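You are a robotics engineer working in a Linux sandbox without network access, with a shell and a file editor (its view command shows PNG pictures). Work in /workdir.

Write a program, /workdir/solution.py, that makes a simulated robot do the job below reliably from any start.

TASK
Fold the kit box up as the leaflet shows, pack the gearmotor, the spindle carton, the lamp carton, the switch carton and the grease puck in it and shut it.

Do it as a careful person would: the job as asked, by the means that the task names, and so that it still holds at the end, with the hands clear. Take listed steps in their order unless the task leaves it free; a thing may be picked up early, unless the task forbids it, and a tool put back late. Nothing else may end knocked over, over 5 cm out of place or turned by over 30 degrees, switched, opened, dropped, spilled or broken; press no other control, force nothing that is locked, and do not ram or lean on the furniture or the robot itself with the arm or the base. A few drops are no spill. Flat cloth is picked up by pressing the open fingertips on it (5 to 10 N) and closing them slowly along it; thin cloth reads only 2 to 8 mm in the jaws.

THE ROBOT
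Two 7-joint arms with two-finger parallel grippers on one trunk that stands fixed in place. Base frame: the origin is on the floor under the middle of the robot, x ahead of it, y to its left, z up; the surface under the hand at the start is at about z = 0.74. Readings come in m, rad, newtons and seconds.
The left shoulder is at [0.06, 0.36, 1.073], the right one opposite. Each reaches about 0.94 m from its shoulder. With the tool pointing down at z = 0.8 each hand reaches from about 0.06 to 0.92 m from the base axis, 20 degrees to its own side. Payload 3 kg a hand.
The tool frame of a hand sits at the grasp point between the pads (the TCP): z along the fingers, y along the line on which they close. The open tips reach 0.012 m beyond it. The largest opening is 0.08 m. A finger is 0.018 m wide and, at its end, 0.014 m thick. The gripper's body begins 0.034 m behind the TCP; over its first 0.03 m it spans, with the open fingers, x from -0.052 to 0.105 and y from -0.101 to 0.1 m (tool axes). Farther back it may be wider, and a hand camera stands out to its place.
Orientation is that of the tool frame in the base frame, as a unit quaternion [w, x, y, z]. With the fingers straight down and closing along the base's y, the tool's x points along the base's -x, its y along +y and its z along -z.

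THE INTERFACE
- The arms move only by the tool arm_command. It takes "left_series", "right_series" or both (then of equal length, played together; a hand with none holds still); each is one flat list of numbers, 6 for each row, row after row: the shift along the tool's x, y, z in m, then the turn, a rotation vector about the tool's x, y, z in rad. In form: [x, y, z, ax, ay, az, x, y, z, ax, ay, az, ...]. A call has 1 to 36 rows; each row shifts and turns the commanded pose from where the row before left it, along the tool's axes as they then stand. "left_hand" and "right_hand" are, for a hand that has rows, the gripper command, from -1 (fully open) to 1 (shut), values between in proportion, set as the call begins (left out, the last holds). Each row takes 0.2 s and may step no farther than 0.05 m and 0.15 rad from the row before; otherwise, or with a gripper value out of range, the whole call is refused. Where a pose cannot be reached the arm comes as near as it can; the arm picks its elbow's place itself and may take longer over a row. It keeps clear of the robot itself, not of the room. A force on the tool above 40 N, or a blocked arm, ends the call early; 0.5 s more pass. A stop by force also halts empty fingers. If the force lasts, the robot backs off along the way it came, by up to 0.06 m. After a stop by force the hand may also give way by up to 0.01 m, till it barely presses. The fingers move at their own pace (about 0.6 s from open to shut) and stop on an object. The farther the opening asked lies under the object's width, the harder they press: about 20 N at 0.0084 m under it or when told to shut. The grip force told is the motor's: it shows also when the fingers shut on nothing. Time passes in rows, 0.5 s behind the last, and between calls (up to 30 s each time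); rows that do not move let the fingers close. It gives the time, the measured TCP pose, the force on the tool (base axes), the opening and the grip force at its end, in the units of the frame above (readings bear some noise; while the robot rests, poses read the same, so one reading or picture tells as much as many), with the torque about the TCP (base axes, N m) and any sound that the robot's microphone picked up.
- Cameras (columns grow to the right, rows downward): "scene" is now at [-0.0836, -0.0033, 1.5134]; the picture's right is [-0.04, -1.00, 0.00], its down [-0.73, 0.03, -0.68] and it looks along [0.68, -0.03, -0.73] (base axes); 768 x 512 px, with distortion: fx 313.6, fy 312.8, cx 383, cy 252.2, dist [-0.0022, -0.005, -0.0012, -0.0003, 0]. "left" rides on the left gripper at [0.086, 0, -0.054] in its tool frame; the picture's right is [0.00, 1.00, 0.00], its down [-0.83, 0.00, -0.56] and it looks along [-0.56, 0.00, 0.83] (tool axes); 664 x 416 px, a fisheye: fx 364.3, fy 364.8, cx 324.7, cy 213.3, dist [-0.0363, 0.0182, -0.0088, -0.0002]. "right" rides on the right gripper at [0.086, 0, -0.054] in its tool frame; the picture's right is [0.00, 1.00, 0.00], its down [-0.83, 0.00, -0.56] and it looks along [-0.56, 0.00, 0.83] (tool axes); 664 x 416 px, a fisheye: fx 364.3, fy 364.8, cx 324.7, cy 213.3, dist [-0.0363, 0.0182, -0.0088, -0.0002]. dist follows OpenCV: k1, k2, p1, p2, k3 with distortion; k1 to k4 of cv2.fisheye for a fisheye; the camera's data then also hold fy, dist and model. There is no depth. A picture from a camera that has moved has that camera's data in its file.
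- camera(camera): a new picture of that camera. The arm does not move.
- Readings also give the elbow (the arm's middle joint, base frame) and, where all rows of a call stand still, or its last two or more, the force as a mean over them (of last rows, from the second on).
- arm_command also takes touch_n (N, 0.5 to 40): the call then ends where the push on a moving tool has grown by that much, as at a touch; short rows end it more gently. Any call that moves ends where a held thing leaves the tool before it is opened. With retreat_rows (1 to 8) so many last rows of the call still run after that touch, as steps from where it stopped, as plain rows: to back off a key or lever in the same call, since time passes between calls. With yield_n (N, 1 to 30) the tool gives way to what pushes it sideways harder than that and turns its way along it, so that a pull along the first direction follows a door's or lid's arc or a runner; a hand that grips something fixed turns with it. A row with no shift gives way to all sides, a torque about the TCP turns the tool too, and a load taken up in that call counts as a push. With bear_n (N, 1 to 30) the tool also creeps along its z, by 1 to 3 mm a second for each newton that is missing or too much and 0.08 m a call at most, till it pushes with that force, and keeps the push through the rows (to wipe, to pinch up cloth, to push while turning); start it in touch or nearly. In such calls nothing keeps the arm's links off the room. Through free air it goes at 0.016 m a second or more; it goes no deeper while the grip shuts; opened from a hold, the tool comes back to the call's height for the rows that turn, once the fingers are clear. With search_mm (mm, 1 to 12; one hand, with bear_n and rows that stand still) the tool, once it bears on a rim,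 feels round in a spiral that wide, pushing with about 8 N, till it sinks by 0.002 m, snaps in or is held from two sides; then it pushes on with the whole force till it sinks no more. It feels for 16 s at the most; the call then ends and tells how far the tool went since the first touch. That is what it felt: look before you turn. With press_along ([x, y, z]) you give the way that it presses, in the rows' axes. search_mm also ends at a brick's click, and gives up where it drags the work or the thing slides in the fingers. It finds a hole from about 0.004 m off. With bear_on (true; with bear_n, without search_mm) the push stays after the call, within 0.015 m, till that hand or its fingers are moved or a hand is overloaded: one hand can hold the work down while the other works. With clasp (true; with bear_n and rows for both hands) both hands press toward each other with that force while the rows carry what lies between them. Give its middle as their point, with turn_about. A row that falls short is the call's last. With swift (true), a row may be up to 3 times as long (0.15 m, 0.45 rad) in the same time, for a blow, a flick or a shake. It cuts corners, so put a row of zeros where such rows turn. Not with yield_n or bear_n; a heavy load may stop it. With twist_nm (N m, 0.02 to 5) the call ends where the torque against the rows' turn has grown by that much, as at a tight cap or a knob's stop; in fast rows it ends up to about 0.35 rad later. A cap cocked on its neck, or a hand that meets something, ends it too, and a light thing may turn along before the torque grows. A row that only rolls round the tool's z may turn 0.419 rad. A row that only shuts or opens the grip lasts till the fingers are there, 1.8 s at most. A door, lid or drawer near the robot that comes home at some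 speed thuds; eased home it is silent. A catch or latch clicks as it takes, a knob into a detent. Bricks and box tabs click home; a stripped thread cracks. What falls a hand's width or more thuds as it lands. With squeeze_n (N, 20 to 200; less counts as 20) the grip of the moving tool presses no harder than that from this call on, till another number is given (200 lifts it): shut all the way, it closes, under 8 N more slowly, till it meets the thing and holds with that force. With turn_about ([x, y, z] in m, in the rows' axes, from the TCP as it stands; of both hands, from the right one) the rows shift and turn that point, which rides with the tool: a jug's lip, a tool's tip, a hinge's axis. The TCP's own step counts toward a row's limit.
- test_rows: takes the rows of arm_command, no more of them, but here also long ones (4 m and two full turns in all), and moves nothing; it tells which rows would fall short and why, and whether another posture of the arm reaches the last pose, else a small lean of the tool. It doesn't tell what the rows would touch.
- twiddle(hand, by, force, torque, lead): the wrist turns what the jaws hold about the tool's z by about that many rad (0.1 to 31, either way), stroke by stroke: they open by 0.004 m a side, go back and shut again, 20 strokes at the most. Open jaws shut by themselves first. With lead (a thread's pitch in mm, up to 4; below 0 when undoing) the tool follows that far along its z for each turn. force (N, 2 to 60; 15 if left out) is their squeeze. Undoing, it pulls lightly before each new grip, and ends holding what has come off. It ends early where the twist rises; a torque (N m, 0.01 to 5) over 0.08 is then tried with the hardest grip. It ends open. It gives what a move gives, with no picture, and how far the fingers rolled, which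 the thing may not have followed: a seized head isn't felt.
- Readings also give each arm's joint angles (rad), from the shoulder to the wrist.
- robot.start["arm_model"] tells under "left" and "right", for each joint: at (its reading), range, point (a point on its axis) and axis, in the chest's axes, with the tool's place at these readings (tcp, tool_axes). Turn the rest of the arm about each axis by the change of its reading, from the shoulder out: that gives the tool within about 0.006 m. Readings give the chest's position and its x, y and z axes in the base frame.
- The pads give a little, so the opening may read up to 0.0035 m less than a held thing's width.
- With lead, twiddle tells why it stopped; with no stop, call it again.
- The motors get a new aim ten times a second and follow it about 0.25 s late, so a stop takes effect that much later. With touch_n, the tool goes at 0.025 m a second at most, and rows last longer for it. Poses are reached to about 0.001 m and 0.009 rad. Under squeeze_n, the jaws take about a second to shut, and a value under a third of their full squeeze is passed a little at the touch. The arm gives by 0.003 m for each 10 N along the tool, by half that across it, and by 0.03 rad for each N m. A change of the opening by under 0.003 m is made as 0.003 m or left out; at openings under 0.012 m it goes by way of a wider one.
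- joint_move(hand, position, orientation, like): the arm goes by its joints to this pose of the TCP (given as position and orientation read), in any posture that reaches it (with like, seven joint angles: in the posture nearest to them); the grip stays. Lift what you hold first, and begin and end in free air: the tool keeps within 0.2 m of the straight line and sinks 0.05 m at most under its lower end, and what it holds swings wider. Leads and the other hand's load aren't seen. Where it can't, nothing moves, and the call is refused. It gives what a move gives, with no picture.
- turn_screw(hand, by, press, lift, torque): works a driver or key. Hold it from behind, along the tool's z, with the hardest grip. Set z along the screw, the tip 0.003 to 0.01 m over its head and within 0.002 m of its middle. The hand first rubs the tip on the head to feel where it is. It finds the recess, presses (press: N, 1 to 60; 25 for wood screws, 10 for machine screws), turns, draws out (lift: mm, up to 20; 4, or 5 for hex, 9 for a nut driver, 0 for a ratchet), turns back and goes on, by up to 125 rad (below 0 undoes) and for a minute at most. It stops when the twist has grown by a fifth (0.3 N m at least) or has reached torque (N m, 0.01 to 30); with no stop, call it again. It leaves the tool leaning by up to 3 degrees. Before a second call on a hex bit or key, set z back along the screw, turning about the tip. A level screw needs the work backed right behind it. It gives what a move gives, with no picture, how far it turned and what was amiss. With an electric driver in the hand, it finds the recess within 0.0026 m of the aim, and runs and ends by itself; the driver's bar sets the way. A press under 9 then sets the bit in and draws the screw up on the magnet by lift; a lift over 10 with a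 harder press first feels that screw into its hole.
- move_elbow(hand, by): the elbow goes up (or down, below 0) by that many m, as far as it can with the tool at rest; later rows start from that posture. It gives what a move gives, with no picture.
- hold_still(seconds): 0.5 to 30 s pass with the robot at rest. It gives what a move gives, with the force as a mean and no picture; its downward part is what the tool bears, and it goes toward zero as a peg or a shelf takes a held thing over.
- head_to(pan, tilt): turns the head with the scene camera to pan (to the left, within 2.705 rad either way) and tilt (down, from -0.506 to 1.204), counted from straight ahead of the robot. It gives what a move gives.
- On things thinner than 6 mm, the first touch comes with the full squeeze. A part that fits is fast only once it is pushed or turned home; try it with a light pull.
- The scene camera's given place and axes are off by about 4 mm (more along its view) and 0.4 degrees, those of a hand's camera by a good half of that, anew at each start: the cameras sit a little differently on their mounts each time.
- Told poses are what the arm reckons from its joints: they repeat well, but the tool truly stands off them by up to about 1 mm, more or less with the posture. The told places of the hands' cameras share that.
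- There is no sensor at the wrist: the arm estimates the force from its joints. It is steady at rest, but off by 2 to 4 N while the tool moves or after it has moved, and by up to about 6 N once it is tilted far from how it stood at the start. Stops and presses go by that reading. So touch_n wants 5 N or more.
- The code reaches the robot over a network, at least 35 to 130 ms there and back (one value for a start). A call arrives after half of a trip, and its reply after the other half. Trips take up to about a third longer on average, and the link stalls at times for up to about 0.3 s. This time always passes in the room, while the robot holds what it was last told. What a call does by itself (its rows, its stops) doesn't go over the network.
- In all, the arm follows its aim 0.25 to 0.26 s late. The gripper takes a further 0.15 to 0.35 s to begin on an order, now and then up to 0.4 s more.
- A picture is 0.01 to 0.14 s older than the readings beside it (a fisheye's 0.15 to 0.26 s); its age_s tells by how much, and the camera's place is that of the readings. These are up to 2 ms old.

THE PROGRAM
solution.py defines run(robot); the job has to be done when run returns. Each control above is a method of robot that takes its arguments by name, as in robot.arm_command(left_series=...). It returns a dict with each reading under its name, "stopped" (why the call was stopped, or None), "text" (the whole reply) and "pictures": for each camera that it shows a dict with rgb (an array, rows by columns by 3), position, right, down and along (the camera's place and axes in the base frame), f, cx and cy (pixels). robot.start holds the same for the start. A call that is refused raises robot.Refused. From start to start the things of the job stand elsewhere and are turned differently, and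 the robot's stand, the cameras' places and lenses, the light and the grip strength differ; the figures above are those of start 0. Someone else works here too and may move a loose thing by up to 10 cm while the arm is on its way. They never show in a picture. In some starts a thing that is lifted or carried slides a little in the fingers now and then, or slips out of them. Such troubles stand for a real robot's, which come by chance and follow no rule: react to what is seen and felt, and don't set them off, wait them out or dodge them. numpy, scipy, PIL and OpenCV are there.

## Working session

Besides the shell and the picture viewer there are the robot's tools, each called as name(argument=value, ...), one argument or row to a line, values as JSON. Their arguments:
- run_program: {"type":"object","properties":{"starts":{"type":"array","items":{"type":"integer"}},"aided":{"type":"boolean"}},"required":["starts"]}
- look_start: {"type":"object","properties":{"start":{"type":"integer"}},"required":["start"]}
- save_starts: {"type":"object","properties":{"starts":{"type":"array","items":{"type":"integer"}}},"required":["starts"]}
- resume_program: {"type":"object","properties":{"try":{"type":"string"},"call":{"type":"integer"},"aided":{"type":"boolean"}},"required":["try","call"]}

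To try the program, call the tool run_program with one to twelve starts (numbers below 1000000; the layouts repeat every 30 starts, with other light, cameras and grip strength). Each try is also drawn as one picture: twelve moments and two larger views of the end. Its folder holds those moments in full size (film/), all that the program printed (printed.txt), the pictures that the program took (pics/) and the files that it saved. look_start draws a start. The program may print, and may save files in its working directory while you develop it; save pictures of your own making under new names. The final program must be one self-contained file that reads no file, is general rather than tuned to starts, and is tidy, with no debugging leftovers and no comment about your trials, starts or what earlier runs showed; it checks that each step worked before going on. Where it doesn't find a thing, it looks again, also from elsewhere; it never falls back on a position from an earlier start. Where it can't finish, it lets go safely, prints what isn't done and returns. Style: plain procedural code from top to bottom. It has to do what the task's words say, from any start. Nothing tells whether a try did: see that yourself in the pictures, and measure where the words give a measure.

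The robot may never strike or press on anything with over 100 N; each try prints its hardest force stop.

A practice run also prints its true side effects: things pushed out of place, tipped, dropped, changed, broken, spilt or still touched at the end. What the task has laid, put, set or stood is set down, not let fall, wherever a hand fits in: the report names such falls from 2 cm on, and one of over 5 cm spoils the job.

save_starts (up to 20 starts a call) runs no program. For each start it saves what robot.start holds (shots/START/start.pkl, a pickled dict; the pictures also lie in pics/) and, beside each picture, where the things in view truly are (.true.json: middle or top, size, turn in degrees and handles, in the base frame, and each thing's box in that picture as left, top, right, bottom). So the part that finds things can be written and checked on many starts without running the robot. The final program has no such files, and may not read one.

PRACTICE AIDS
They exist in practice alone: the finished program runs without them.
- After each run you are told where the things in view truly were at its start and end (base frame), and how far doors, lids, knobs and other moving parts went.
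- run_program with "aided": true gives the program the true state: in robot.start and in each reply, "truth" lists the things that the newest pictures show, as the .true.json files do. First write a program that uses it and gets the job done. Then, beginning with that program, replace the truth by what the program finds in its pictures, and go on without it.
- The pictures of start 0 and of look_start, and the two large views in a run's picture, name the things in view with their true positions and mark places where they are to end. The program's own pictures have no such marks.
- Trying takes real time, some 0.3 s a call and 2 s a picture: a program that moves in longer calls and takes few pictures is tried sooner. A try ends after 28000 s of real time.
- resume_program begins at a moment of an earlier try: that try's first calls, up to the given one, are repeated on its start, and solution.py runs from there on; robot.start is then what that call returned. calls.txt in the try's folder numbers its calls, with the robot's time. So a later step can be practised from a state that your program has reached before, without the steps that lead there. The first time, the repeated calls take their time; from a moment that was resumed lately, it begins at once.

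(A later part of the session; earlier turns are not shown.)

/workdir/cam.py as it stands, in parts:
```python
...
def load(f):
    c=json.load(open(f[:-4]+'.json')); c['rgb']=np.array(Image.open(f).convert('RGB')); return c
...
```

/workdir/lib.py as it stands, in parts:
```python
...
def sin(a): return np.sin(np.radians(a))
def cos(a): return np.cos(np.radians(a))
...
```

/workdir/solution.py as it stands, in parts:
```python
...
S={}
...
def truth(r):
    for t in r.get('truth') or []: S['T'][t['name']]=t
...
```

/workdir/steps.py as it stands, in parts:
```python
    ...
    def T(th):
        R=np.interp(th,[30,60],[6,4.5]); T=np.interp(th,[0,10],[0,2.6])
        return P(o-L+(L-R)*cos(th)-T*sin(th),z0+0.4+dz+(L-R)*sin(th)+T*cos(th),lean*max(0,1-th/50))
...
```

View /workdir/v/a.png

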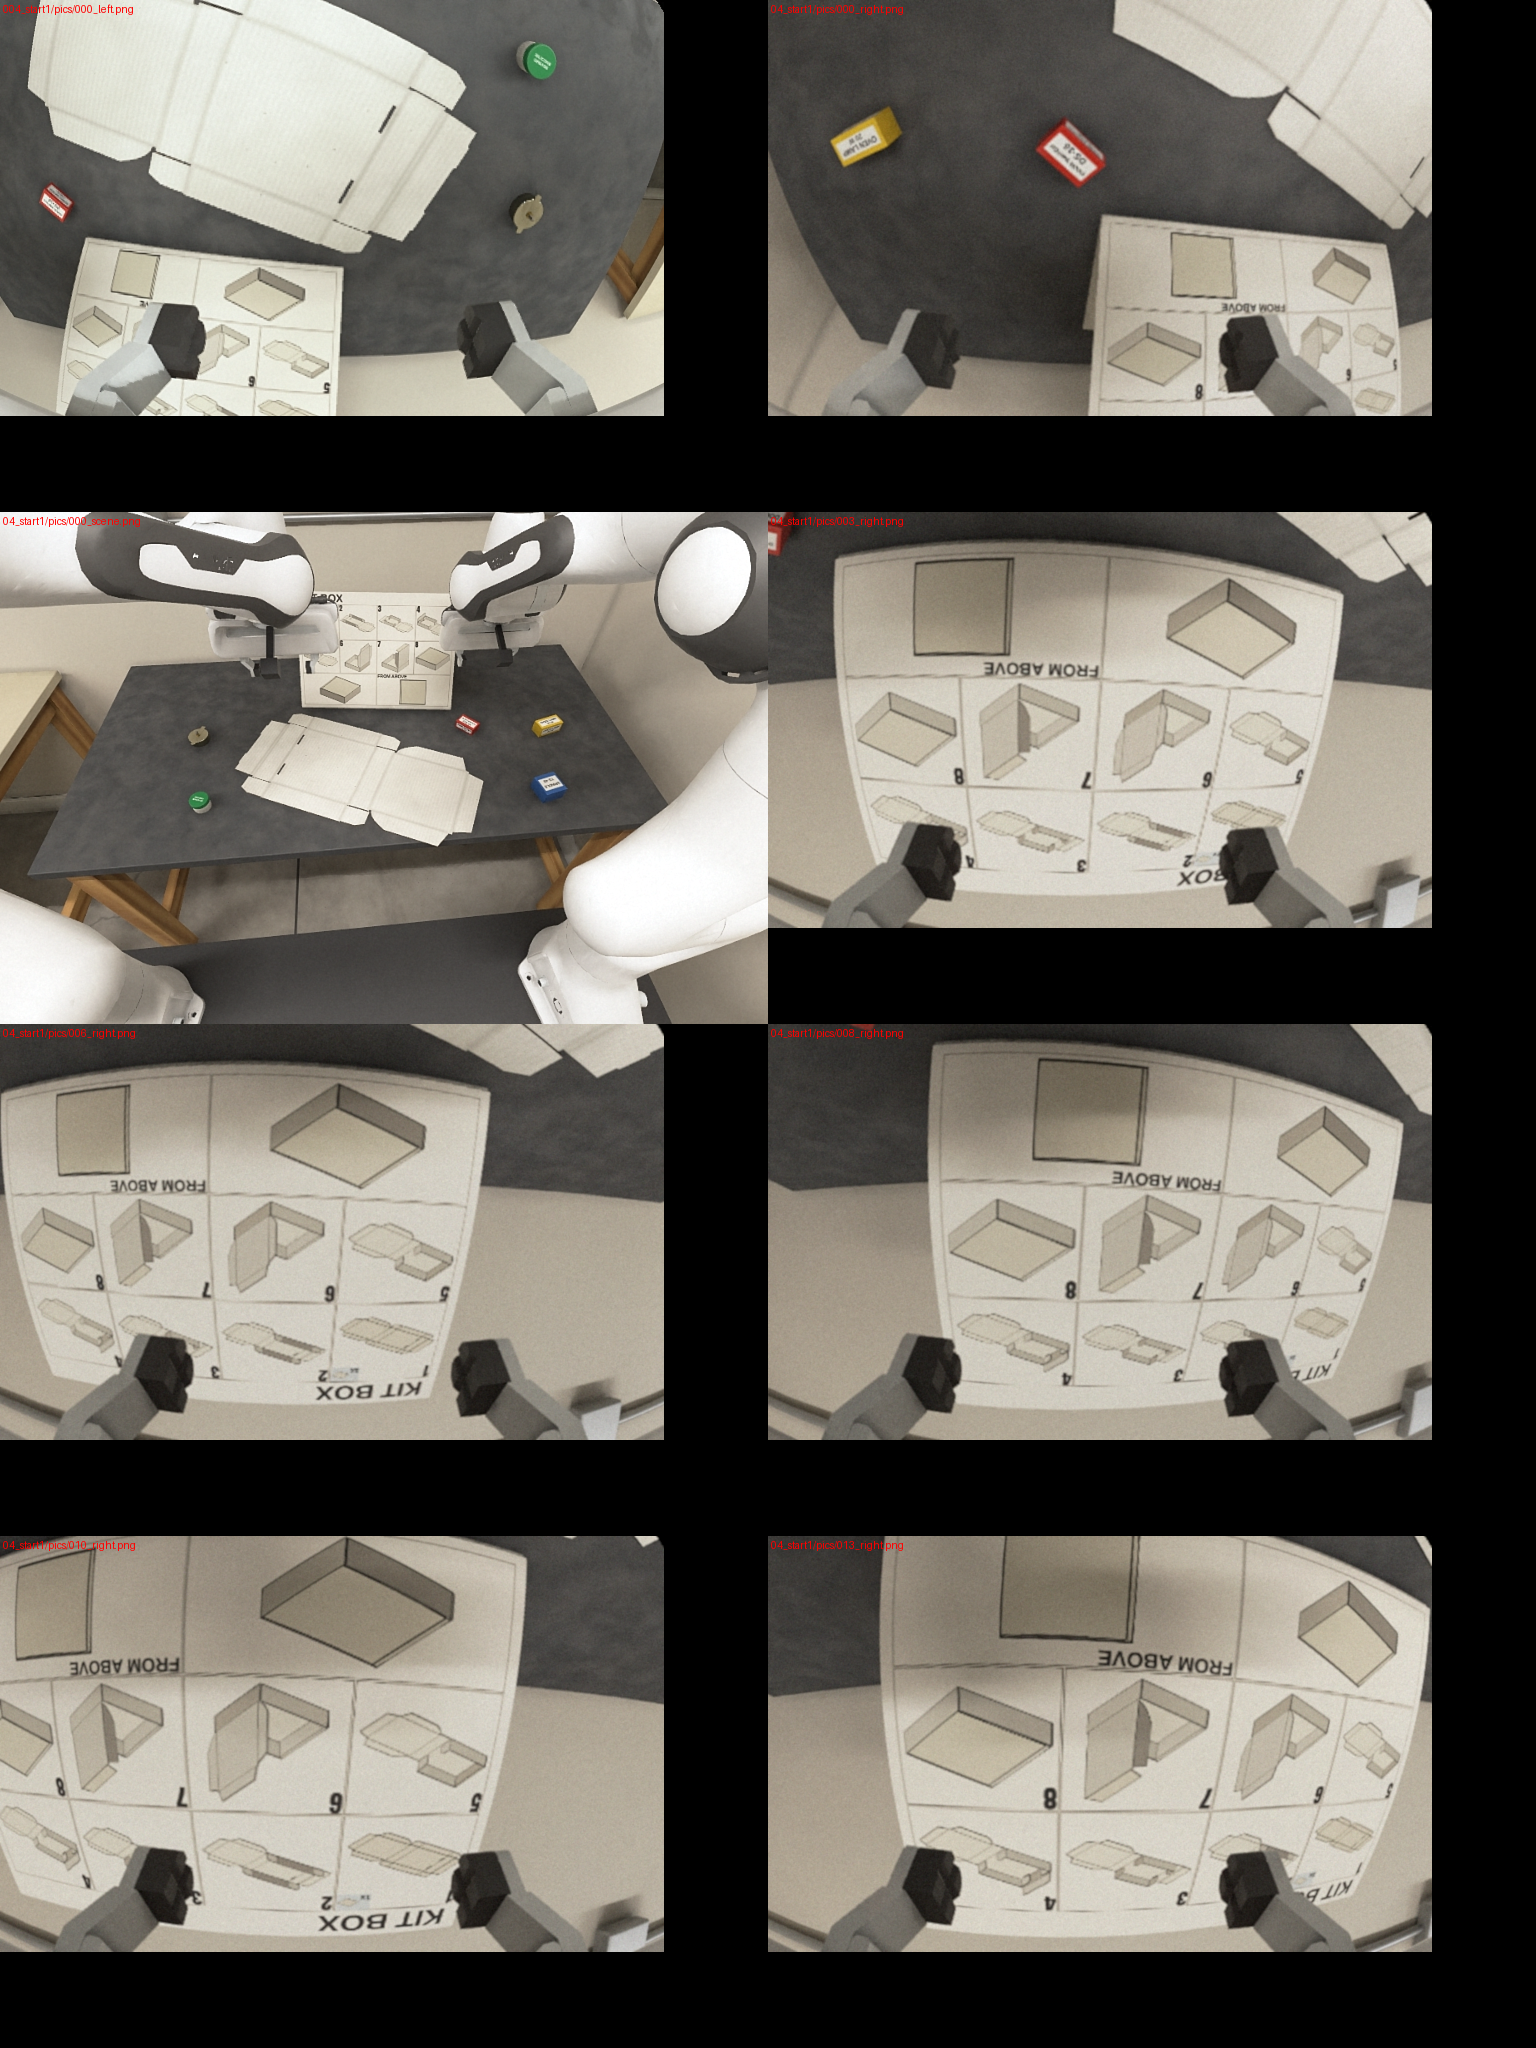

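```bash
cd /workdir; python3 -c "
import pickle,json
s=pickle.load(open('shots/4/start.pkl','rb'))
print([k for k in s])
print(json.dumps(s['arm_model'],default=lambda a:a.tolist())[:2500])
"; grep -c . runs/029_start4/joints.txt; grep probe runs/029_start4/joints.txt | cut -c1-220 | head -30
```

```text
['stopped', 'text', 'time', 'left_position', 'left_orientation', 'left_ft_force', 'left_wrist_torque', 'left_width', 'left_gripper_force', 'left_joint angles', 'left_elbow', 'right_position', 'right_orientation', 'right_ft_force', 'right_wrist_torque', 'right_width', 'right_gripper_force', 'right_joint angles', 'right_elbow', 'chest position', 'chest axes', 'head pan, tilt', 'pictures', 'arm_model']
{"left": {"at": [0.54908, -0.24138, 0.1665, 2.37295, 0.04695, 1.0074, 0.68574], "range": [[-2.86234, 2.86234], [-1.72788, 1.72788], [-2.86234, 2.86234], [0.10472, 3.03687], [-2.86234, 2.86234], [-0.57596, 3.12414], [-3.64774, 2.07694]], "point": [[0.06, 0.36, 0.0], [0.06, 0.36, 0.0], [-0.0045, 0.3994, 0.3068], [0.0558, 0.3465, 0.3263], [0.3387, 0.1101, 0.1909], [0.3387, 0.1101, 0.1909], [0.4068, 0.0544, 0.0839]], "axis": [[0.0, 0.0, -1.0], [0.5218, 0.853, 0.0], [0.204, -0.1248, -0.971], [0.6518, 0.7573, 0.0396], [-0.6544, 0.5353, 0.534], [0.6331, 0.7741, -0.0001], [0.0001, 0.0001, 1.0]], "slides": [false, false, false, false, false, false, false], "tcp": [0.4068, 0.0544, -0.0161], "tool_axes": [[-1.0, -0.0001, 0.0001], [-0.0001, 1.0, -0.0001], [-0.0001, -0.0001, -1.0]]}, "right": {"at": [0.00227, -0.3536, 0.05812, 2.59443, 0.02426, 0.89867, 0.04259], "range": [[-2.86234, 2.86234], [-1.72788, 1.72788], [-2.86234, 2.86234], [0.10472, 3.03687], [-2.86234, 2.86234], [-0.57596, 3.12414], [-3.64774, 2.07694]], "point": [[0.06, -0.36, 0.0], [0.06, -0.36, 0.0], [-0.0494, -0.3602, 0.2964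], [0.0278, -0.3553, 0.325], [0.3796, -0.3388, 0.151], [0.3796, -0.3388, 0.151], [0.4677, -0.3352, 0.0442]], "axis": [[0.0, 0.0, 1.0], [-0.0022, 1.0, 0.0], [-0.3463, -0.0008, 0.9381], [-0.0568, 0.9982, -0.0201], [0.783, 0.032, -0.6213], [-0.0418, 0.9991, -0.0012], [0.0018, -0.0011, -1.0]], "slides": [false, false, false, false, false, false, false], "tcp": [0.4679, -0.3353, -0.0558], "tool_axes": [[-1.0, 0.0007, -0.0018], [0.0008, 1.0, -0.0011], [0.0018, -0.0011, -1.0]]}}
106
[4, "probe left 180 0 0 0 0", [0.428, 0.843, 0.106, 1.323, -0.094, 0.979, -2.587], [0.354, 0.291, 0.38, 2.3, -0.197, 0.578, 0.887], true, 0.0799, 0.0799]
[9, "probe left 180 0 15 0 0", [0.267, 0.799, 0.253, 1.468, 0.084, 0.782, -2.763], [0.323, 0.394, 0.312, 2.187, 0.225, 0.438, 0.408], true, 0.0799, 0.0799]
[14, "probe left 180 0 15 15 40", [0.255, 0.771, 0.234, 1.513, 0.113, 0.77, -2.805], [0.595, 0.559, -0.056, 1.953, 0.412, 0.295, 0.14], false, 0.0799, 0.0799]
[19, "probe left 0 0 15 10 60", [0.623, 0.803, -0.279, 1.442, 0.574, 0.923, 0.091], [0.339, 0.501, 0.209, 2.061, 0.199, 0.265, 0.192], true, 0.0799, 0.0799]
[24, "probe left 90 90 15 0 0", [0.482, 0.789, -0.021, 1.45, 0.34, 0.81, -1.323], [0.311, 0.372, 0.34, 2.222, 0.204, 0.422, -1.124], true, 0.0799, 0.0799]
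[29, "probe left 90 90 20 0 60", [0.387, 0.735, 0.042, 1.56, 0.431, 0.745, -1.457], [0.096, 0.632, 0.4, 1.827, 0.171, 0.59, -1.292], false, 0.0799, 0.0799]
[34, "probe left 180 0 25 20 80", [0.091, 0.754, 0.368, 1.618, 0.264, 0.665, -2.993], [-0.096, 0.977, 0.871, 1.403, 2.41, -0.574, -2.365], false, 0.0799, 0.0799]
[39, "probe right 180 0 0 0 0", [0.983, 0.337, -0.262, 2.222, 0.147, 0.595, 0.614], [0.175, 0.904, 0.471, 1.307, -0.429, 1.03, -2.426], true, 0.0799, 0.0799]
[44, "probe right 180 0 15 0 0", [0.878, 0.424, -0.258, 2.103, 0.625, 0.548, 0.126], [0.005, 0.887, 0.597, 1.466, -0.295, 0.794, -2.555], true, 0.0799, 0.0799]
[49, "probe right 180 0 15 15 40", [0.627, 0.56, -0.087, 1.946, 0.459, 0.312, 0.11], [-0.044, 0.867, 0.613, 1.513, -0.3, 0.78, -2.574], false, 0.0799, 0.0799]
[54, "probe right 0 0 15 10 60", [0.361, 0.501, 0.19, 2.059, 0.211, 0.258, 0.182], [0.356, 0.784, 0.068, 1.452, 0.278, 0.86, 0.236], true, 0.0799, 0.0799]
[59, "probe right 90 90 15 0 0", [0.335, 0.37, 0.318, 2.224, 0.225, 0.405, -1.148], [0.192, 0.822, 0.346, 1.449, -0.019, 0.792, -1.131], true, 0.0799, 0.0799]
[64, "probe right 90 90 20 0 60", [0.255, 0.616, 0.222, 1.796, 0.34, 0.644, -1.391], [0.075, 0.773, 0.417, 1.588, 0.051, 0.688, -1.246], false, 0.0799, 0.0799]
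[69, "probe right 180 0 25 20 80", [-0.096, 0.979, 0.874, 1.407, 2.389, -0.572, -2.344], [-0.229, 0.892, 0.75, 1.63, -0.234, 0.649, -2.7], false, 0.0799, 0.0799]
[74, "probe y 0 0 0 0", [-0.747, 0.677, 1.07, 2.169, -0.768, 0.749, 0.841], [0.515, 0.483, 0.052, 1.976, 0.073, 0.62, 0.52], true, 0.0799, 0.0799]
[78, "probe y -90 90 0 0", [-0.639, 0.909, 1.196, 2.023, -1.042, 1.014, -0.473], [0.339, 0.532, 0.279, 1.895, -0.208, 0.745, -0.833], true, 0.0799, 0.0799]
[82, "probe y -90 90 20 0", [-0.684, 1.08, 1.204, 2.047, -1.014, 0.682, -0.538], [0.012, 0.531, 0.538, 2.07, 0.225, 0.426, -1.302], true, 0.0799, 0.0799]
[86, "probe y 0 90 15 0", [-0.653, 0.768, 1.049, 2.143, -0.651, 0.56, 0.791], [0.045, 0.522, 0.508, 2.056, 0.115, 0.464, -1.19], true, 0.0799, 0.0799]
[90, "probe y 0 0 20 0", [-0.805, 0.796, 1.103, 2.213, -0.609, 0.508, 0.674], [0.204, 0.489, 0.351, 2.059, 0.45, 0.449, 0.122], true, 0.0799, 0.0799]
[94, "probe y 0 0 20 100", [-0.487, 0.955, 1.033, 1.869, -0.649, 0.665, 0.691], [0.206, 0.398, 0.405, 2.222, 0.485, 0.367, 0.162], false, 0.0799, 0.0799]
[98, "probe y -90 90 20 100", [-0.52, 1.112, 1.162, 1.827, -0.986, 0.803, -0.538], [0.01, 0.438, 0.588, 2.236, 0.234, 0.33, -1.21], false, 0.0799, 0.0799]
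[102, "probe y 90 -90 20 0", [-0.461, 0.478, 0.827, 2.279, 0.155, 0.361, 1.775], [0.405, 0.464, 0.14, 2.049, 0.731, 0.494, 1.504], true, 0.0799, 0.0799]
[106, "probe y 0 90 25 80", [-0.408, 0.813, 0.902, 1.976, -0.356, 0.463, 0.593], [-0.145, 0.501, 0.728, 2.238, 0.251, 0.257, -1.234], false, 0.0799, 0.0799]
```

```bash
cd /workdir; grep probe runs/029_start4/log.txt | cut -c1-260
```

```text
[4] probe left 180 0 0 0 0 t=11.1 r: p=[-132.3   -1.1  129.7] e=[-202.3   -1.1   -0.3] a=0.1 F=[-1  2  1] w=79.9 right hand out of reach, approached as far as the arm can: row 6 (row 6: the arm would meet the other arm; short by 0.008 m and 0.0 rad)
[9] probe left 180 0 15 0 0 t=20.2 r: p=[-53.8  -0.1 129.3] e=[-123.8   -0.1   -0.7] a=0.1 F=[0 1 0] w=79.9 right hand out of reach, approached as far as the arm can: row 16 (row 16: the arm would meet the other arm; short by 0.004 m and 0.0 rad)
[14] probe left 180 0 15 15 40 t=33.4 r: p=[ 68.8 -19.3 128.8] e=[-1.2  0.7 -1.2] a=0.3 F=[2 1 2] w=79.9 
[19] probe left 0 0 15 10 60 t=50.9 r: p=[ 38.  -22.5 130.8] e=[-32.    7.5   0.8] a=6.9 F=[3 0 1] w=79.9 STOP stopped in row 31 (left hand): the force on the tool passed its limit at 42 N (the reading right hand out of reach, approached as far as the arm can:
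[24] probe left 90 90 15 0 0 t=62.9 r: p=[-67.1   1.9 130.7] e=[-137.1    1.9    0.7] a=0.6 F=[-8  2  2] w=79.9 right hand out of reach, approached as far as the arm can: row 15 (row 15: the arm would meet the other arm; short by 0.007 m and 0.0 rad)
[29] probe left 90 90 20 0 60 t=75.9 r: p=[ 72.2 -30.9 129.4] e=[ 2.2 -0.9 -0.6] a=0.6 F=[ 1  1 -1] w=79.9 
[34] probe left 180 0 25 20 80 t=91.5 r: p=[ 67.7 -41.  129.4] e=[-2.3 -1.  -0.6] a=0.4 F=[2 1 0] w=79.9 
[39] probe right 180 0 0 0 0 t=105.0 l: p=[-104.    -0.9  127.3] e=[-174.    -0.9   -2.7] a=0.3 F=[ 1  1 -1] w=79.9 left hand out of reach, approached as far as the arm can: row 10 (row 10: the arm would meet the other arm; short by 0.008 m and 0.0 rad)
[44] probe right 180 0 15 0 0 t=115.1 l: p=[-35.5   0.8 129.9] e=[-105.5    0.8   -0.1] a=0.3 F=[-1  0 -2] w=79.9 left hand out of reach, approached as far as the arm can: row 19 (row 19: the arm would meet the other arm; short by 0.008 m and 0.0 rad)
[49] probe right 180 0 15 15 40 t=129.3 l: p=[ 68.1  19.1 128.4] e=[-1.9 -0.9 -1.6] a=0.4 F=[-1  0 -1] w=79.9 
[54] probe right 0 0 15 10 60 t=147.9 l: p=[ 39.   20.2 131. ] e=[-31.   -9.8   1. ] a=7.4 F=[ 0  0 -2] w=79.9 STOP stopped in row 31 (right hand): the force on the tool passed its limit at 46 N (the readin 
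[59] probe right 90 90 15 0 0 t=161.1 l: p=[-65.   -2.7 131.1] e=[-135.    -2.7    1.1] a=1.0 F=[-18  -1   2] w=79.9 left hand out of reach, approached as far as the arm can: row 16 (row 16: the arm would meet the other arm; short by 0.008 m and 0.0 rad)
[64] probe right 90 90 20 0 60 t=173.4 l: p=[ 74.9  33.2 126.8] e=[ 4.9  3.2 -3.2] a=1.9 F=[-2  0 -1] w=79.9 
[69] probe right 180 0 25 20 80 t=190.7 l: p=[ 68.7  40.5 129. ] e=[-1.3  0.5 -1. ] a=0.3 F=[-2 -1 -3] w=79.9 
[74] probe y 0 0 0 0 t=208.7 l: p=[  4.1 174.5 128.7] e=[  4.1 154.5  -1.3] a=5.2 F=[ 0  1 -1] w=79.9 STOP stopped in row 19 (left hand): the force on the tool passed its limit at 46 N (the reading 
[78] probe y -90 90 0 0 t=221.1 l: p=[  1.9 101.6 128.3] e=[ 1.9 81.6 -1.7] a=0.1 F=[0 8 1] w=79.9 left hand out of reach, approached as far as the arm can: row 27 (row 27: the arm would meet the other arm; short by 0.008 m and 0.0 rad)
[82] probe y -90 90 20 0 t=233.5 l: p=[  4.1  43.  127.6] e=[ 4.1 23.  -2.4] a=3.3 F=[-1 -1  0] w=79.9 STOP stopped in row 36 (left hand): the force on the tool passed its limit at 48 N (the reading 
[86] probe y 0 90 15 0 t=246.3 l: p=[  6.6  97.4 128.6] e=[ 6.6 77.4 -1.4] a=3.7 F=[-1  0 -1] w=79.9 STOP stopped in row 30 (left hand): the force on the tool passed its limit at 49 N (the reading 
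[90] probe y 0 0 20 0 t=258.3 l: p=[  5.7 133.7 130.7] e=[  5.7 113.7   0.7] a=3.8 F=[ 0 -1 -1] w=79.9 STOP stopped in row 25 (left hand): the force on the tool passed its limit at 44 N (the reading 
[94] probe y 0 0 20 100 t=270.1 l: p=[ 55.4  36.  130. ] e=[ 5.4 16.   0. ] a=5.4 F=[ 2 36  2] w=79.9 
[98] probe y -90 90 20 100 t=284.2 l: p=[ 49.5  18.2 124.9] e=[-0.5 -1.8 -5.1] a=2.0 F=[ 0 30  0] w=79.9 
[102] probe y 90 -90 20 0 t=298.4 l: p=[ -1.3 121.4 135.5] e=[ -1.3 101.4   5.5] a=6.3 F=[-1 -1  0] w=79.9 STOP stopped in row 24 (left hand): the force on the tool passed its limit at 52 N (the reading 
[106] probe y 0 90 25 80 t=315.0 l: p=[ 45.3  36.  125.4] e=[ 5.3 16.  -4.6] a=2.3 F=[ 1 32 -5] w=79.9 
```

```bash
cd /workdir; cat > kin.py <<'EOF'
import numpy as np
from scipy.spatial.transform import Rotation as Rot
PT=np.array([[0,0,0],[0,0,0],[0,0,.316],[.0825,0,.316],[0,0,.7],[0,0,.7],[-.088,0,.807]])
AX=np.array([[0,0,1.],[0,1,0],[0,0,1],[0,1,0],[0,0,1],[0,1,0],[0,0,1]])
TCP=np.array([-.088,0,.907]); SH=np.array([.06,-.36,1.073])
LO=np.array([-2.862,-1.728,-2.862,.105,-2.862,-.576,-3.648]); HI=np.array([2.862,1.728,2.862,3.037,2.862,3.124,2.077])
M=np.diag([1.,-1,1])
def rot(a,q):
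    c,s=np.cos(q),np.sin(q)
    return np.array([[c,-s,0],[s,c,0],[0,0,1]]) if a[2] else np.array([[c,0,s],[0,1,0],[-s,0,c]])
def frames(q):
    R=np.eye(3); t=SH.copy(); F=[]
    for i in range(7):
        r=rot(AX[i],q[i]); t=t+R@(PT[i]-r@PT[i]); R=R@r; F.append((R,t))
    return F
def fk(h,q):
    R,t=frames(q)[-1]; p=R@TCP+t
    return (p,R) if h=='right' else (M@p,M@R@M)
def jac(q):
    F=frames(q); R,t=F[-1]; p=R@TCP+t; J=np.zeros((6,7))
    for i,(r,tt) in enumerate(F):
        a=r@AX[i]; d=p-(r@PT[i]+tt); J[:3,i]=[a[1]*d[2]-a[2]*d[1],a[2]*d[0]-a[0]*d[2],a[0]*d[1]-a[1]*d[0]]; J[3:,i]=a
    return p,R,J
def ik(h,q,p,R,q0=None,k=0.0,Wt=np.ones(7)):
    if h=='left': p,R=M@p,M@R@M
    q=np.array(q,float)
    for it in range(25):
        pp,RR,J=jac(q); e=np.r_[p-pp,Rot.from_matrix(R@RR.T).as_rotvec()]
        if it>0 and np.linalg.norm(e)<2e-4: break
        Ji=J.T@np.linalg.inv(J@J.T+1e-4*np.eye(6))
        dq=Ji@e
        if it==0 and q0 is not None: dq+=(np.eye(7)-Ji@J)@(k*Wt*(q0-q))
        q=np.clip(q+dq*min(1,.3/(abs(dq).max()+1e-9)),LO,HI)
    return q,np.linalg.norm(e[:3])+.1*np.linalg.norm(e[3:])
def seg(l,a,b,r,n): return [(l,np.array(a)+(np.array(b)-np.array(a))*t,r) for t in np.linspace(0,1,n)]
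ARM=seg(0,[0,0,-.33],[0,0,-.05],.065,5)+seg(1,[0,-.06,0],[0,.06,0],.06,3)+seg(2,[0,0,.1],[0,0,.26],.06,4)+seg(3,[.0825,-.06,.316],[.0825,.06,.316],.056,4)\
 +seg(4,[0,0,.40],[0,0,.49],.056,3)+seg(4,[0,.05,.52],[0,.085,.58],.036,3)+seg(4,[0,.095,.6],[0,.1,.66],.03,3)+seg(4,[0,.05,.7],[0,.085,.7],.046,2)\
 +seg(5,[0,0,.7],[0,.03,.7],.046,2)+seg(5,[-.088,0,.665],[-.088,0,.72],.046,3)+seg(5,[-.044,0,.7],[-.044,0,.7],.045,1)+seg(6,[-.088,0,.76],[-.088,0,.79],.044,2)
def spheres(h,q):
    F=frames(q); C=np.array([F[l][0]@c+F[l][1] for l,c,r in ARM])
    return (C if h=='right' else C@M),np.array([a[2] for a in ARM])
def boxes(w):
    """hand boxes in tool mm: (lo,hi)"""
    w=w/2
    return [((-9,w,-10),(9,w+13.5,12)),((-9,-w-13.5,-10),(9,-w,12)),((-10,w,-22),(10,w+18,-10)),((-10,-w-18,-22),(10,-w,-10)),
      ((-10.5,w,-34),(10.5,w+26,-22)),((-10.5,-w-26,-34),(10.5,-w,-22)),
      ((-20,-100,-50),(20,100,-34)),((-30,-101,-100),(30,101,-50)),((-52,-16,-85),(-28,16,-40)),((75,-22,-85),(110,22,-43)),((28,-16,-100),(85,16,-70))]
def boxpts(lo,hi,d=12):
    g=[np.linspace(a,b,int(np.ceil((b-a)/d))+1) for a,b in zip(lo,hi)]
    P=np.stack(np.meshgrid(*g,indexing='ij'),-1).reshape(-1,3)
    return P[((P==np.array(lo))|(P==np.array(hi))).sum(1)>=1]
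_c={}
def handpts(w):
    w=round(w)
    if w not in _c: _c[w]=[boxpts(*b) for b in boxes(w)]
    return _c[w]
def sdf(P,lo,hi):
    d=np.maximum(np.array(lo)-P,P-np.array(hi))
    return np.linalg.norm(np.maximum(d,0),axis=-1)+np.minimum(d.max(-1),0)
def handsdf(pose,w,P):
    L=(P-pose[0])@pose[1]*1000
    return np.min([sdf(L,*b) for b in boxes(w)],0)
def clear(qs,ws):
    """arm-arm, hand-arm, hand-hand clearance in mm"""
    P={h:fk(h,qs[h]) for h in qs}; Sp={h:spheres(h,qs[h]) for h in qs}
    (A,ra),(B,rb)=Sp['left'],Sp['right']
    aa=(np.linalg.norm(A[:,None]-B[None],axis=2)-ra[:,None]-rb[None]).min()*1000
    ha=min((handsdf(P['left'],ws['left'],B)-rb*1000).min(),(handsdf(P['right'],ws['right'],A)-ra*1000).min())
    hh=999
    if np.linalg.norm(P['left'][0]-P['right'][0])<0.4:
        X=np.vstack(handpts(ws['left']))/1000@P['left'][1].T+P['left'][0]
        hh=handsdf(P['right'],ws['right'],X).min()
    return aa,ha,hh
if __name__=='__main__':
    import json
    for l in open('runs/029_start4/joints.txt'):
        n,tag,ql,qr,g,wl,wr=json.loads(l)
        if 'probe' in tag: print(n,tag,g,np.round(clear({'left':ql,'right':qr},{'left':80,'right':80})),np.round(fk('left',ql)[0],3))
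EOF
python3 kin.py
```

```text
4 probe left 180 0 0 0 0 True [-10. 106. 159.] [0.711 0.001 0.87 ]
9 probe left 180 0 15 0 0 True [ 5. 54. 81.] [0.711 0.001 0.87 ]
14 probe left 180 0 15 15 40 False [ 8. 16. -4.] [0.71  0.02  0.869]
19 probe left 0 0 15 10 60 True [ 23.  41. -10.] [0.719 0.037 0.869]
24 probe left 90 90 15 0 0 True [ 6. 57. -3.] [0.713 0.001 0.87 ]
29 probe left 90 90 20 0 60 False [11. 47. 15.] [0.711 0.03  0.869]
34 probe left 180 0 25 20 80 False [45. 44. 15.] [0.71  0.039 0.868]
39 probe right 180 0 0 0 0 True [-14.  92. 131.] [ 0.476 -0.001  0.867]
44 probe right 180 0 15 0 0 True [ 5. 37. 62.] [0.544 0.001 0.87 ]
49 probe right 180 0 15 15 40 False [14. 15. -2.] [0.648 0.018 0.869]
54 probe right 0 0 15 10 60 True [30. 40. -8.] [0.619 0.02  0.872]
59 probe right 90 90 15 0 0 True [20. 60. -1.] [ 0.515 -0.003  0.872]
64 probe right 90 90 20 0 60 False [ 7. 45. 18.] [0.655 0.033 0.867]
69 probe right 180 0 25 20 80 False [77. 45. 18.] [0.648 0.04  0.869]
74 probe y 0 0 0 0 True [114.  69.   1.] [0.585 0.175 0.869]
78 probe y -90 90 0 0 True [12. 17.  0.] [0.582 0.102 0.869]
82 probe y -90 90 20 0 True [64. 44. -1.] [0.585 0.043 0.868]
86 probe y 0 90 15 0 True [103.  36.  -1.] [0.587 0.098 0.869]
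90 probe y 0 0 20 0 True [145.  81.  -4.] [0.586 0.134 0.871]
94 probe y 0 0 20 100 False [76. 30. -6.] [0.635 0.036 0.869]
98 probe y -90 90 20 100 False [ 61.  31. -10.] [0.63  0.019 0.865]
102 probe y 90 -90 20 0 True [ 80.  69. -11.] [0.579 0.122 0.875]
106 probe y 0 90 25 80 False [ 83.  23. -16.] [0.625 0.035 0.865]
```

```bash
cd /workdir; cat > fit_el.py <<'EOF'
import json,pickle,numpy as np,re
from kin import *
# replay recorded end poses with straight interpolation, compare elbow
L=[json.loads(l) for l in open('runs/029_start4/joints.txt')]
s=pickle.load(open('shots/4/start.pkl','rb'))
def run(q0f,k,Wt):
    err=[]
    for h,i in (('left',2),('right',3)):
        qp=np.array(s[h+'_joint angles']); q0=q0f(h)
        for l in L:
            qt=np.array(l[i])
            if abs(qt-qp).max()<0.02: continue
            if abs(qt[4])>2 or abs(qp[4])>2: qp=qt; continue
            q=qp.copy(); a=fk(h,qp); b=fk(h,qt); n=int(max(np.linalg.norm(a[0]-b[0])/(0.0076 if 'probe' in l[1] else 0.04),abs(qt[6]-qp[6])/0.13))+1
            for t in np.linspace(0,1,n+1)[1:]:
                p,R=fk(h,qp+(qt-qp)*t); p=a[0]+(b[0]-a[0])*t
                q,e=ik(h,q,p,R,q0,k,Wt)
            err.append(q[2]-qt[2]); qp=qt
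    return np.sqrt(np.mean(np.square(err))),np.mean(err)
st=lambda h:np.array(s[h+'_joint angles'])
print('pinv',run(st,0,np.ones(7)))
for k in (.03,.1,.3):
    print(k,'start',run(st,k,np.ones(7)),'mid',run(lambda h:(LO+HI)/2,k,np.ones(7)),'zero',run(lambda h:np.array([0,0,0,2.2,0,.9,0]),k,np.array([1,1,1,1,1,1,0.])))
EOF
time python3 fit_el.py
```

```text
pinv (np.float64(0.06827370895156241), np.float64(-0.004587705471100095))
0.03 start (np.float64(0.11301319661951822), np.float64(-0.0024891336109027335)) mid (np.float64(0.12187128413191398), np.float64(-0.02490485729729984)) zero (np.float64(0.11071464540804665), np.float64(-0.015611139961350324))
0.1 start (np.float64(0.21975565929835267), np.float64(-0.0018131008268050205)) mid (np.float64(0.23771044802146415), np.float64(-0.05671684295528047)) zero (np.float64(0.21814683412480004), np.float64(-0.03676359045802219))
0.3 start (np.float64(0.32961489989274295), np.float64(0.007152696577596617)) mid (np.float64(0.33913908835725526), np.float64(-0.08528587249524557)) zero (np.float64(0.33010940567402924), np.float64(-0.06400288743669572))
real	0m4.753s
user	0m4.921s
sys	0m0.028s
```

```bash
cd /workdir
cat > fake.py <<'EOF'
"""dry run of solution.py: ideal tracking, reports clearances"""
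import sys,json,pickle,os,numpy as np,importlib.util
from kin import *
H=('left','right')
class Refused(Exception): pass
class Fake:
    Refused=Refused
    def __init__(s,n,box=None,verbose=True):
        s.start=pickle.load(open(f'/workdir/shots/{n}/start.pkl','rb')); s.v=verbose
        s.truth=json.load(open(f'/workdir/shots/{n}/pics/000_scene.true.json'))['things']
        if box: s.truth[0]['centre'][:2]=box[:2]; s.truth[0]['yaw']=box[2]
        s.start['truth']=s.truth; s.t=0; s.n=0
        s.q={h:np.array(s.start[h+'_joint angles']) for h in H}; s.w={h:80. for h in H}
        s.cmd={h:fk(h,s.q[h]) for h in H}; s.out=[]; s.tag=lambda:''
        s.start.update(s.reply())
    def reply(s,text=''):
        r={'stopped':None,'text':text,'time':s.t,'truth':s.truth}
        for h in H:
            p,R=fk(h,s.q[h]); x=Rot.from_matrix(R).as_quat()
            r.update({h+'_position':p,h+'_orientation':np.r_[x[3],x[:3]],h+'_ft_force':np.zeros(3),h+'_wrist_torque':np.zeros(3),h+'_width':s.w[h]/1000,h+'_gripper_force':0,h+'_joint angles':s.q[h].tolist()})
        return r
    def arm_command(s,left_series=None,right_series=None,left_hand=None,right_hand=None,swift=False,**k):
        ser={h:np.reshape(v,(-1,6)) for h,v in zip(H,(left_series,right_series)) if v is not None}
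        for h,g in zip(H,(left_hand,right_hand)):
            if g is not None: assert h in ser and -1<=g<=1; s.w[h]=40*(1-g)
        n=len(next(iter(ser.values()))); assert 1<=n<=36; m=np.full(6,999.); err=0; f=3 if swift else 1
        for i in range(n):
            for h in ser:
                r=ser[h][i]; assert np.linalg.norm(r[:3])<=.05*f and np.linalg.norm(r[3:])<=.15*f,r
                p,R=s.cmd[h]; s.cmd[h]=p,R=(p+R@r[:3],R@Rot.from_rotvec(r[3:]).as_matrix())
                low=min((np.array([[x,y*(s.w[h]/2+13.5),12] for x in(-9,9) for y in(-1,1)])/1000@R.T+p)[:,2])
                s.q[h],e=ik(h,s.q[h],p+[0,0,max(0,.74-low)],R); err=max(err,e)
            if i%2==0 or i==n-1:
                body=[]
                for h in H:
                    p,R=fk(h,s.q[h]); body.append(((np.vstack(handpts(s.w[h])[6:])/1000@R.T+p)[:,2].min()-.74)*1000)
                lim=min(np.minimum(s.q[h]-LO,HI-s.q[h]).min() for h in H)
                m=np.minimum(m,np.r_[clear(s.q,s.w),min(body),lim*100,min(abs(s.q[h][5]) for h in H)*100])
        s.t+=n*.2+.6; s.n+=1
        bad=m[0]<20 or m[1]<12 or m[2]<10 or m[3]<6 or m[4]<8 or err>1e-3
        s.out.append((s.n,s.tag(),m,err,bad))
        if s.v==2 or (s.v and bad): print(s.n,s.tag(),'aa %d ha %d hh %d tab %d lim %d q6 %d'%tuple(m),'err %.0f'%(err*1e3),'BAD' if bad else '',*([np.round(s.q[h],1) for h in H] if m[4]<8 or err>1e-3 else []))
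        return s.reply()
    def camera(s,camera):
        s.n+=1; return {'pictures':{camera:{'rgb':np.zeros((4,4,3),np.uint8)}},'truth':s.truth}
    def hold_still(s,seconds): s.t+=seconds; s.n+=1; return s.reply()
def dry(n,box=None,v=1,f='/workdir/solution.py'):
    os.makedirs('/tmp/dry',exist_ok=True); os.chdir('/tmp/dry')
    sp=importlib.util.spec_from_file_location('sol',f); m=importlib.util.module_from_spec(sp); sp.loader.exec_module(m)
    R=Fake(n,box,v); R.tag=lambda:m.S.get('tag',''); m.S['dry']=True; m.run(R); return R
if __name__=='__main__':
    a=sys.argv[1:]; v=2 if '-v' in a else 1; a=[x for x in a if x!='-v']
    R=dry(int(a[0]),[float(x) for x in a[1:4]] if len(a)>1 else None,v); print('calls',R.n,'time',round(R.t))
EOF
```

```text
(no output)
```

```bash
cd /workdir; sed -n '/^def run/,$p' runs/024_start4/solution.py; cut -c1-200 runs/024_start4/log.txt | head -50
```

```text
def run(robot):
    init(robot); boxframe()
    RL=Ry(22)@Rz(-180)@DOWN; RR=DOWN
    move(left=W([100,100,150],Rz(-90)@DOWN),right=W([-170,0,100],RR),right_hand=1)
    move(left=W([40,0,30],RL),right=W([-160,0,25],RR))
    move(left=W([40,0,5],RL),right=W([-158,0,10.5],RR),step=0.003,tag='hold')
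    z0=toB(meas('right')[0])[2]
    move(left=W([30,0,5],RL),step=0.003,tag='drag')
    move(left=W([22,0,5],RL),right=S['cmd']['right'],step=0.003,tag='drag')
    pic('right','a')
    x=toB(meas('right')[0])[0]+9+144.5   # hinge shift
    log('shift',x)
    def T(th,R=6,T=2.8,r=48,tilt=0):
        c=np.array([x-96.5-(r-R)*cos(th)+T*sin(th),0,1.5+(r-R)*sin(th)+T*cos(th)])
        return W(c+Ry(-tilt)@np.array([-9,0,12]),Ry(-tilt)@RR)
    last=0
    for th in (10,30,50):
        move(right=[T(a) for a in range(last+5,th+1,5)],step=0.003,tag=f'th{th}'); last=th; pic('right',f'b{th}')
    move(right=[W([x-150,0,55],RR),W([x-156,0,30],RR)],step=0.01,tag='back'); pic('right','c')
    def U(th,r=40,T=4):
        c=np.array([x-96.5-r*cos(th)+(T-1.5)*sin(th),0,1.5+r*sin(th)+(T-1.5)*cos(th)])
        tilt=20
        return W(c+Ry(-tilt)@np.array([-9,0,12]),Ry(-tilt)@RR)
    move(right=[W([x-162,0,22],Ry(-20)),][:0]+[W([x-162,0,22],Ry(-20)@RR),U(30,46),U(40,42),U(50),U(60)],step=0.005,tag='up'); pic('right','d')
    for th in (75,90,105,120,135):
        move(right=[U(a) for a in range(60,th+1,5)],step=0.006,tag=f'th{th}'); pic('right',f'b{th}')
        move(right=[U(a) for a in range(th,39,-10)],step=0.01,tag='back'); pic('right',f'c{th}')
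boxframe [0.568, -0.111, 0.741] 3.0
[1]  t=3.0 l: p=[ 99.6  99.4 149.6] e=[-0.4 -0.6 -0.4] a=0.4 F=[1 1 0] w=79.9 r: p=[-170.7   -0.3   99.7] e=[-0.7 -0.3 -0.3] a=0.4 F=[2 1 2] w=0.0 
[2]  t=6.3 l: p=[39.8 -0.4 30.2] e=[-0.2 -0.4  0.2] a=0.2 F=[ 1  2 -1] w=79.9 r: p=[-159.1    0.4   24.4] e=[ 0.9  0.4 -0.6] a=0.4 F=[1 1 2] w=0.0 
[3] hold t=8.8 l: p=[41.  -1.1 17.8] e=[ 1.  -1.1 12.8] a=0.2 F=[0 1 1] w=79.9 r: p=[-158.3   -0.5   12.3] e=[-0.3 -0.5  1.8] a=0.5 F=[ 1 -1  1] w=9.9 STOP stopped in row 9 (right hand): the force on 
[4] hold t=10.4 l: p=[41.  -1.3 17.4] e=[ 1.  -1.3 12.4] a=0.1 F=[-8  8 26] w=79.9 r: p=[-157.6   -0.1   12.2] e=[ 0.4 -0.1  1.7] a=0.3 F=[ 2 -1  7] w=0.0 
[5] drag t=12.1 l: p=[39.  -0.6 17.7] e=[ 9.  -0.6 12.7] a=0.9 F=[0 2 1] w=79.9 STOP stopped in row 4 (left hand): the force on the tool passed its limit at 40 N (the readings 
[6] drag t=14.1 l: p=[37.7 -0.9 17.3] e=[ 7.7 -0.9 12.3] a=1.3 F=[ 8  3 20] w=79.9 r: p=[-157.6    0.    12.2] e=[0.4 0.  1.7] a=0.3 F=[0 0 8] w=0.0 
[7] drag t=15.1 l: p=[36.7 -0.6 17.7] e=[14.7 -0.6 12.7] a=1.3 F=[1 1 0] w=79.9 r: p=[-157.6   -0.1   12.3] e=[ 0.4 -0.1  1.8] a=0.2 F=[1 0 3] w=0.0 STOP stopped in row 2 (left hand): the force on the
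[8] drag t=17.3 l: p=[30.5 -0.4 17.4] e=[ 8.5 -0.4 12.4] a=1.4 F=[13  2 20] w=79.9 r: p=[-157.8    0.1   12.2] e=[0.2 0.1 1.7] a=0.2 F=[-1 -1  8] w=0.0 
[9] pic right a:  box [-5.  -0.7  1. ] yaw 3.0 tilt 0
shift -4.313169518512922
[10] th10 t=19.5 r: p=[-157.4    0.    19.8] e=[-6.7  0.  -3.8] a=0.7 F=[-15   3  -1] w=0.0 
[11] pic right b10: LS=9 box [-5.  -0.7  1. ] yaw 3.0 tilt 0
[12] th30 t=22.1 r: p=[-152.6   -0.    35.3] e=[-7.8 -0.  -1.6] a=0.8 F=[-18   1   4] w=0.0 
[13] pic right b30: LS=26 box [-5.  -0.7  1. ] yaw 3.0 tilt 0
[14] th50 t=24.6 r: p=[-141.3    0.2   49.8] e=[-6.6  0.2  2.3] a=0.5 F=[-17  -3  15] w=0.0 
[15] pic right b50: LS=48 box [-5.  -0.7  1. ] yaw 3.0 tilt 0
[16] back t=26.9 r: p=[-160.3   -0.6   30.2] e=[ 0.1 -0.6  0.2] a=0.2 F=[0 2 1] w=0.0 
[17] pic right c: LS=20 box [-7.1 -1.6  1. ] yaw 3.0 tilt 0
[18] up t=30.6 r: p=[-135.6    0.1   53.2] e=[-4.4  0.1  7.6] a=0.4 F=[-14  -5  22] w=0.0 
[19] pic right d: LS=64 box [-7.1 -1.6  1. ] yaw 3.0 tilt 0
[20] th75 t=32.3 r: p=[-123.3    0.3   57. ] e=[-1.9  0.3  8. ] a=0.4 F=[-8 -5 24] w=0.0 
[21] pic right b75: LS=80 box [-7.1 -1.6  1. ] yaw 3.0 tilt 0
[22] back t=34.1 r: p=[-145.     0.5   47.2] e=[-5.1  0.5  7.4] a=0.2 F=[-17  -3  21] w=0.0 
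[23] pic right c75: LS=50 box [-7.1 -1.6  1. ] yaw 3.0 tilt 0
[24] th90 t=36.7 r: p=[-109.4    0.1   58.2] e=[1.4 0.1 8.5] a=0.6 F=[-1 -4 24] w=0.0 
[25] pic right b90: LS=96 box [-7.1 -1.6  1. ] yaw 3.0 tilt 0
[26] back t=38.8 r: p=[-148.3    0.7   44.3] e=[-5.9  0.7  7. ] a=0.2 F=[-19  -2  24] w=0.0 
[27] pic right c90: LS=45 box [-7.1 -1.6  1. ] yaw 3.0 tilt 0
[28] th105 t=42.2 r: p=[-97.6   0.3  55.6] e=[3.  0.3 7.9] a=0.8 F=[ 4 -3 22] w=0.0 
[29] pic right b105: LS=111 box [-7.1 -1.6  1. ] yaw 3.0 tilt 0
[30] back t=44.5 r: p=[-144.3    0.9   47.4] e=[-4.4  0.9  7.6] a=0.5 F=[-20  -3  28] w=0.0 
[31] pic right c105: LS=51 box [-7.1 -1.6  1. ] yaw 3.0 tilt 0
[32] th120 t=48.4 r: p=[-90.7   0.8  44.6] e=[0.5 0.8 1.5] a=0.4 F=[-2  3  6] w=0.0 
[33] pic right b120: LS=128 box [-7.1 -1.6  1. ] yaw 3.0 tilt 0
[34] back t=51.1 r: p=[-140.9    0.1   36.9] e=[ 1.5  0.1 -0.4] a=0.2 F=[2 1 1] w=0.0 
[35] pic right c120: LS=66 box [-7.1 -1.6  1. ] yaw 3.0 tilt 0
[36] th135 t=55.7 r: p=[-85.    0.   37.8] e=[-1.7  0.   1.6] a=0.3 F=[-8 -1  5] w=0.0 
[37] pic right b135: LS=140, LBE=-10, LFE=-10 box [-7.1 -1.6  1. ] yaw 3.0 tilt 0
[38] back t=58.7 r: p=[-139.1   -0.2   38.7] e=[ 0.8 -0.2 -1.1] a=0.2 F=[3 1 3] w=0.0 
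[39] pic right c135: LS=75, LBE=-1, LFE=-1 box [-7.1 -1.6  1. ] yaw 3.0 tilt 0
```

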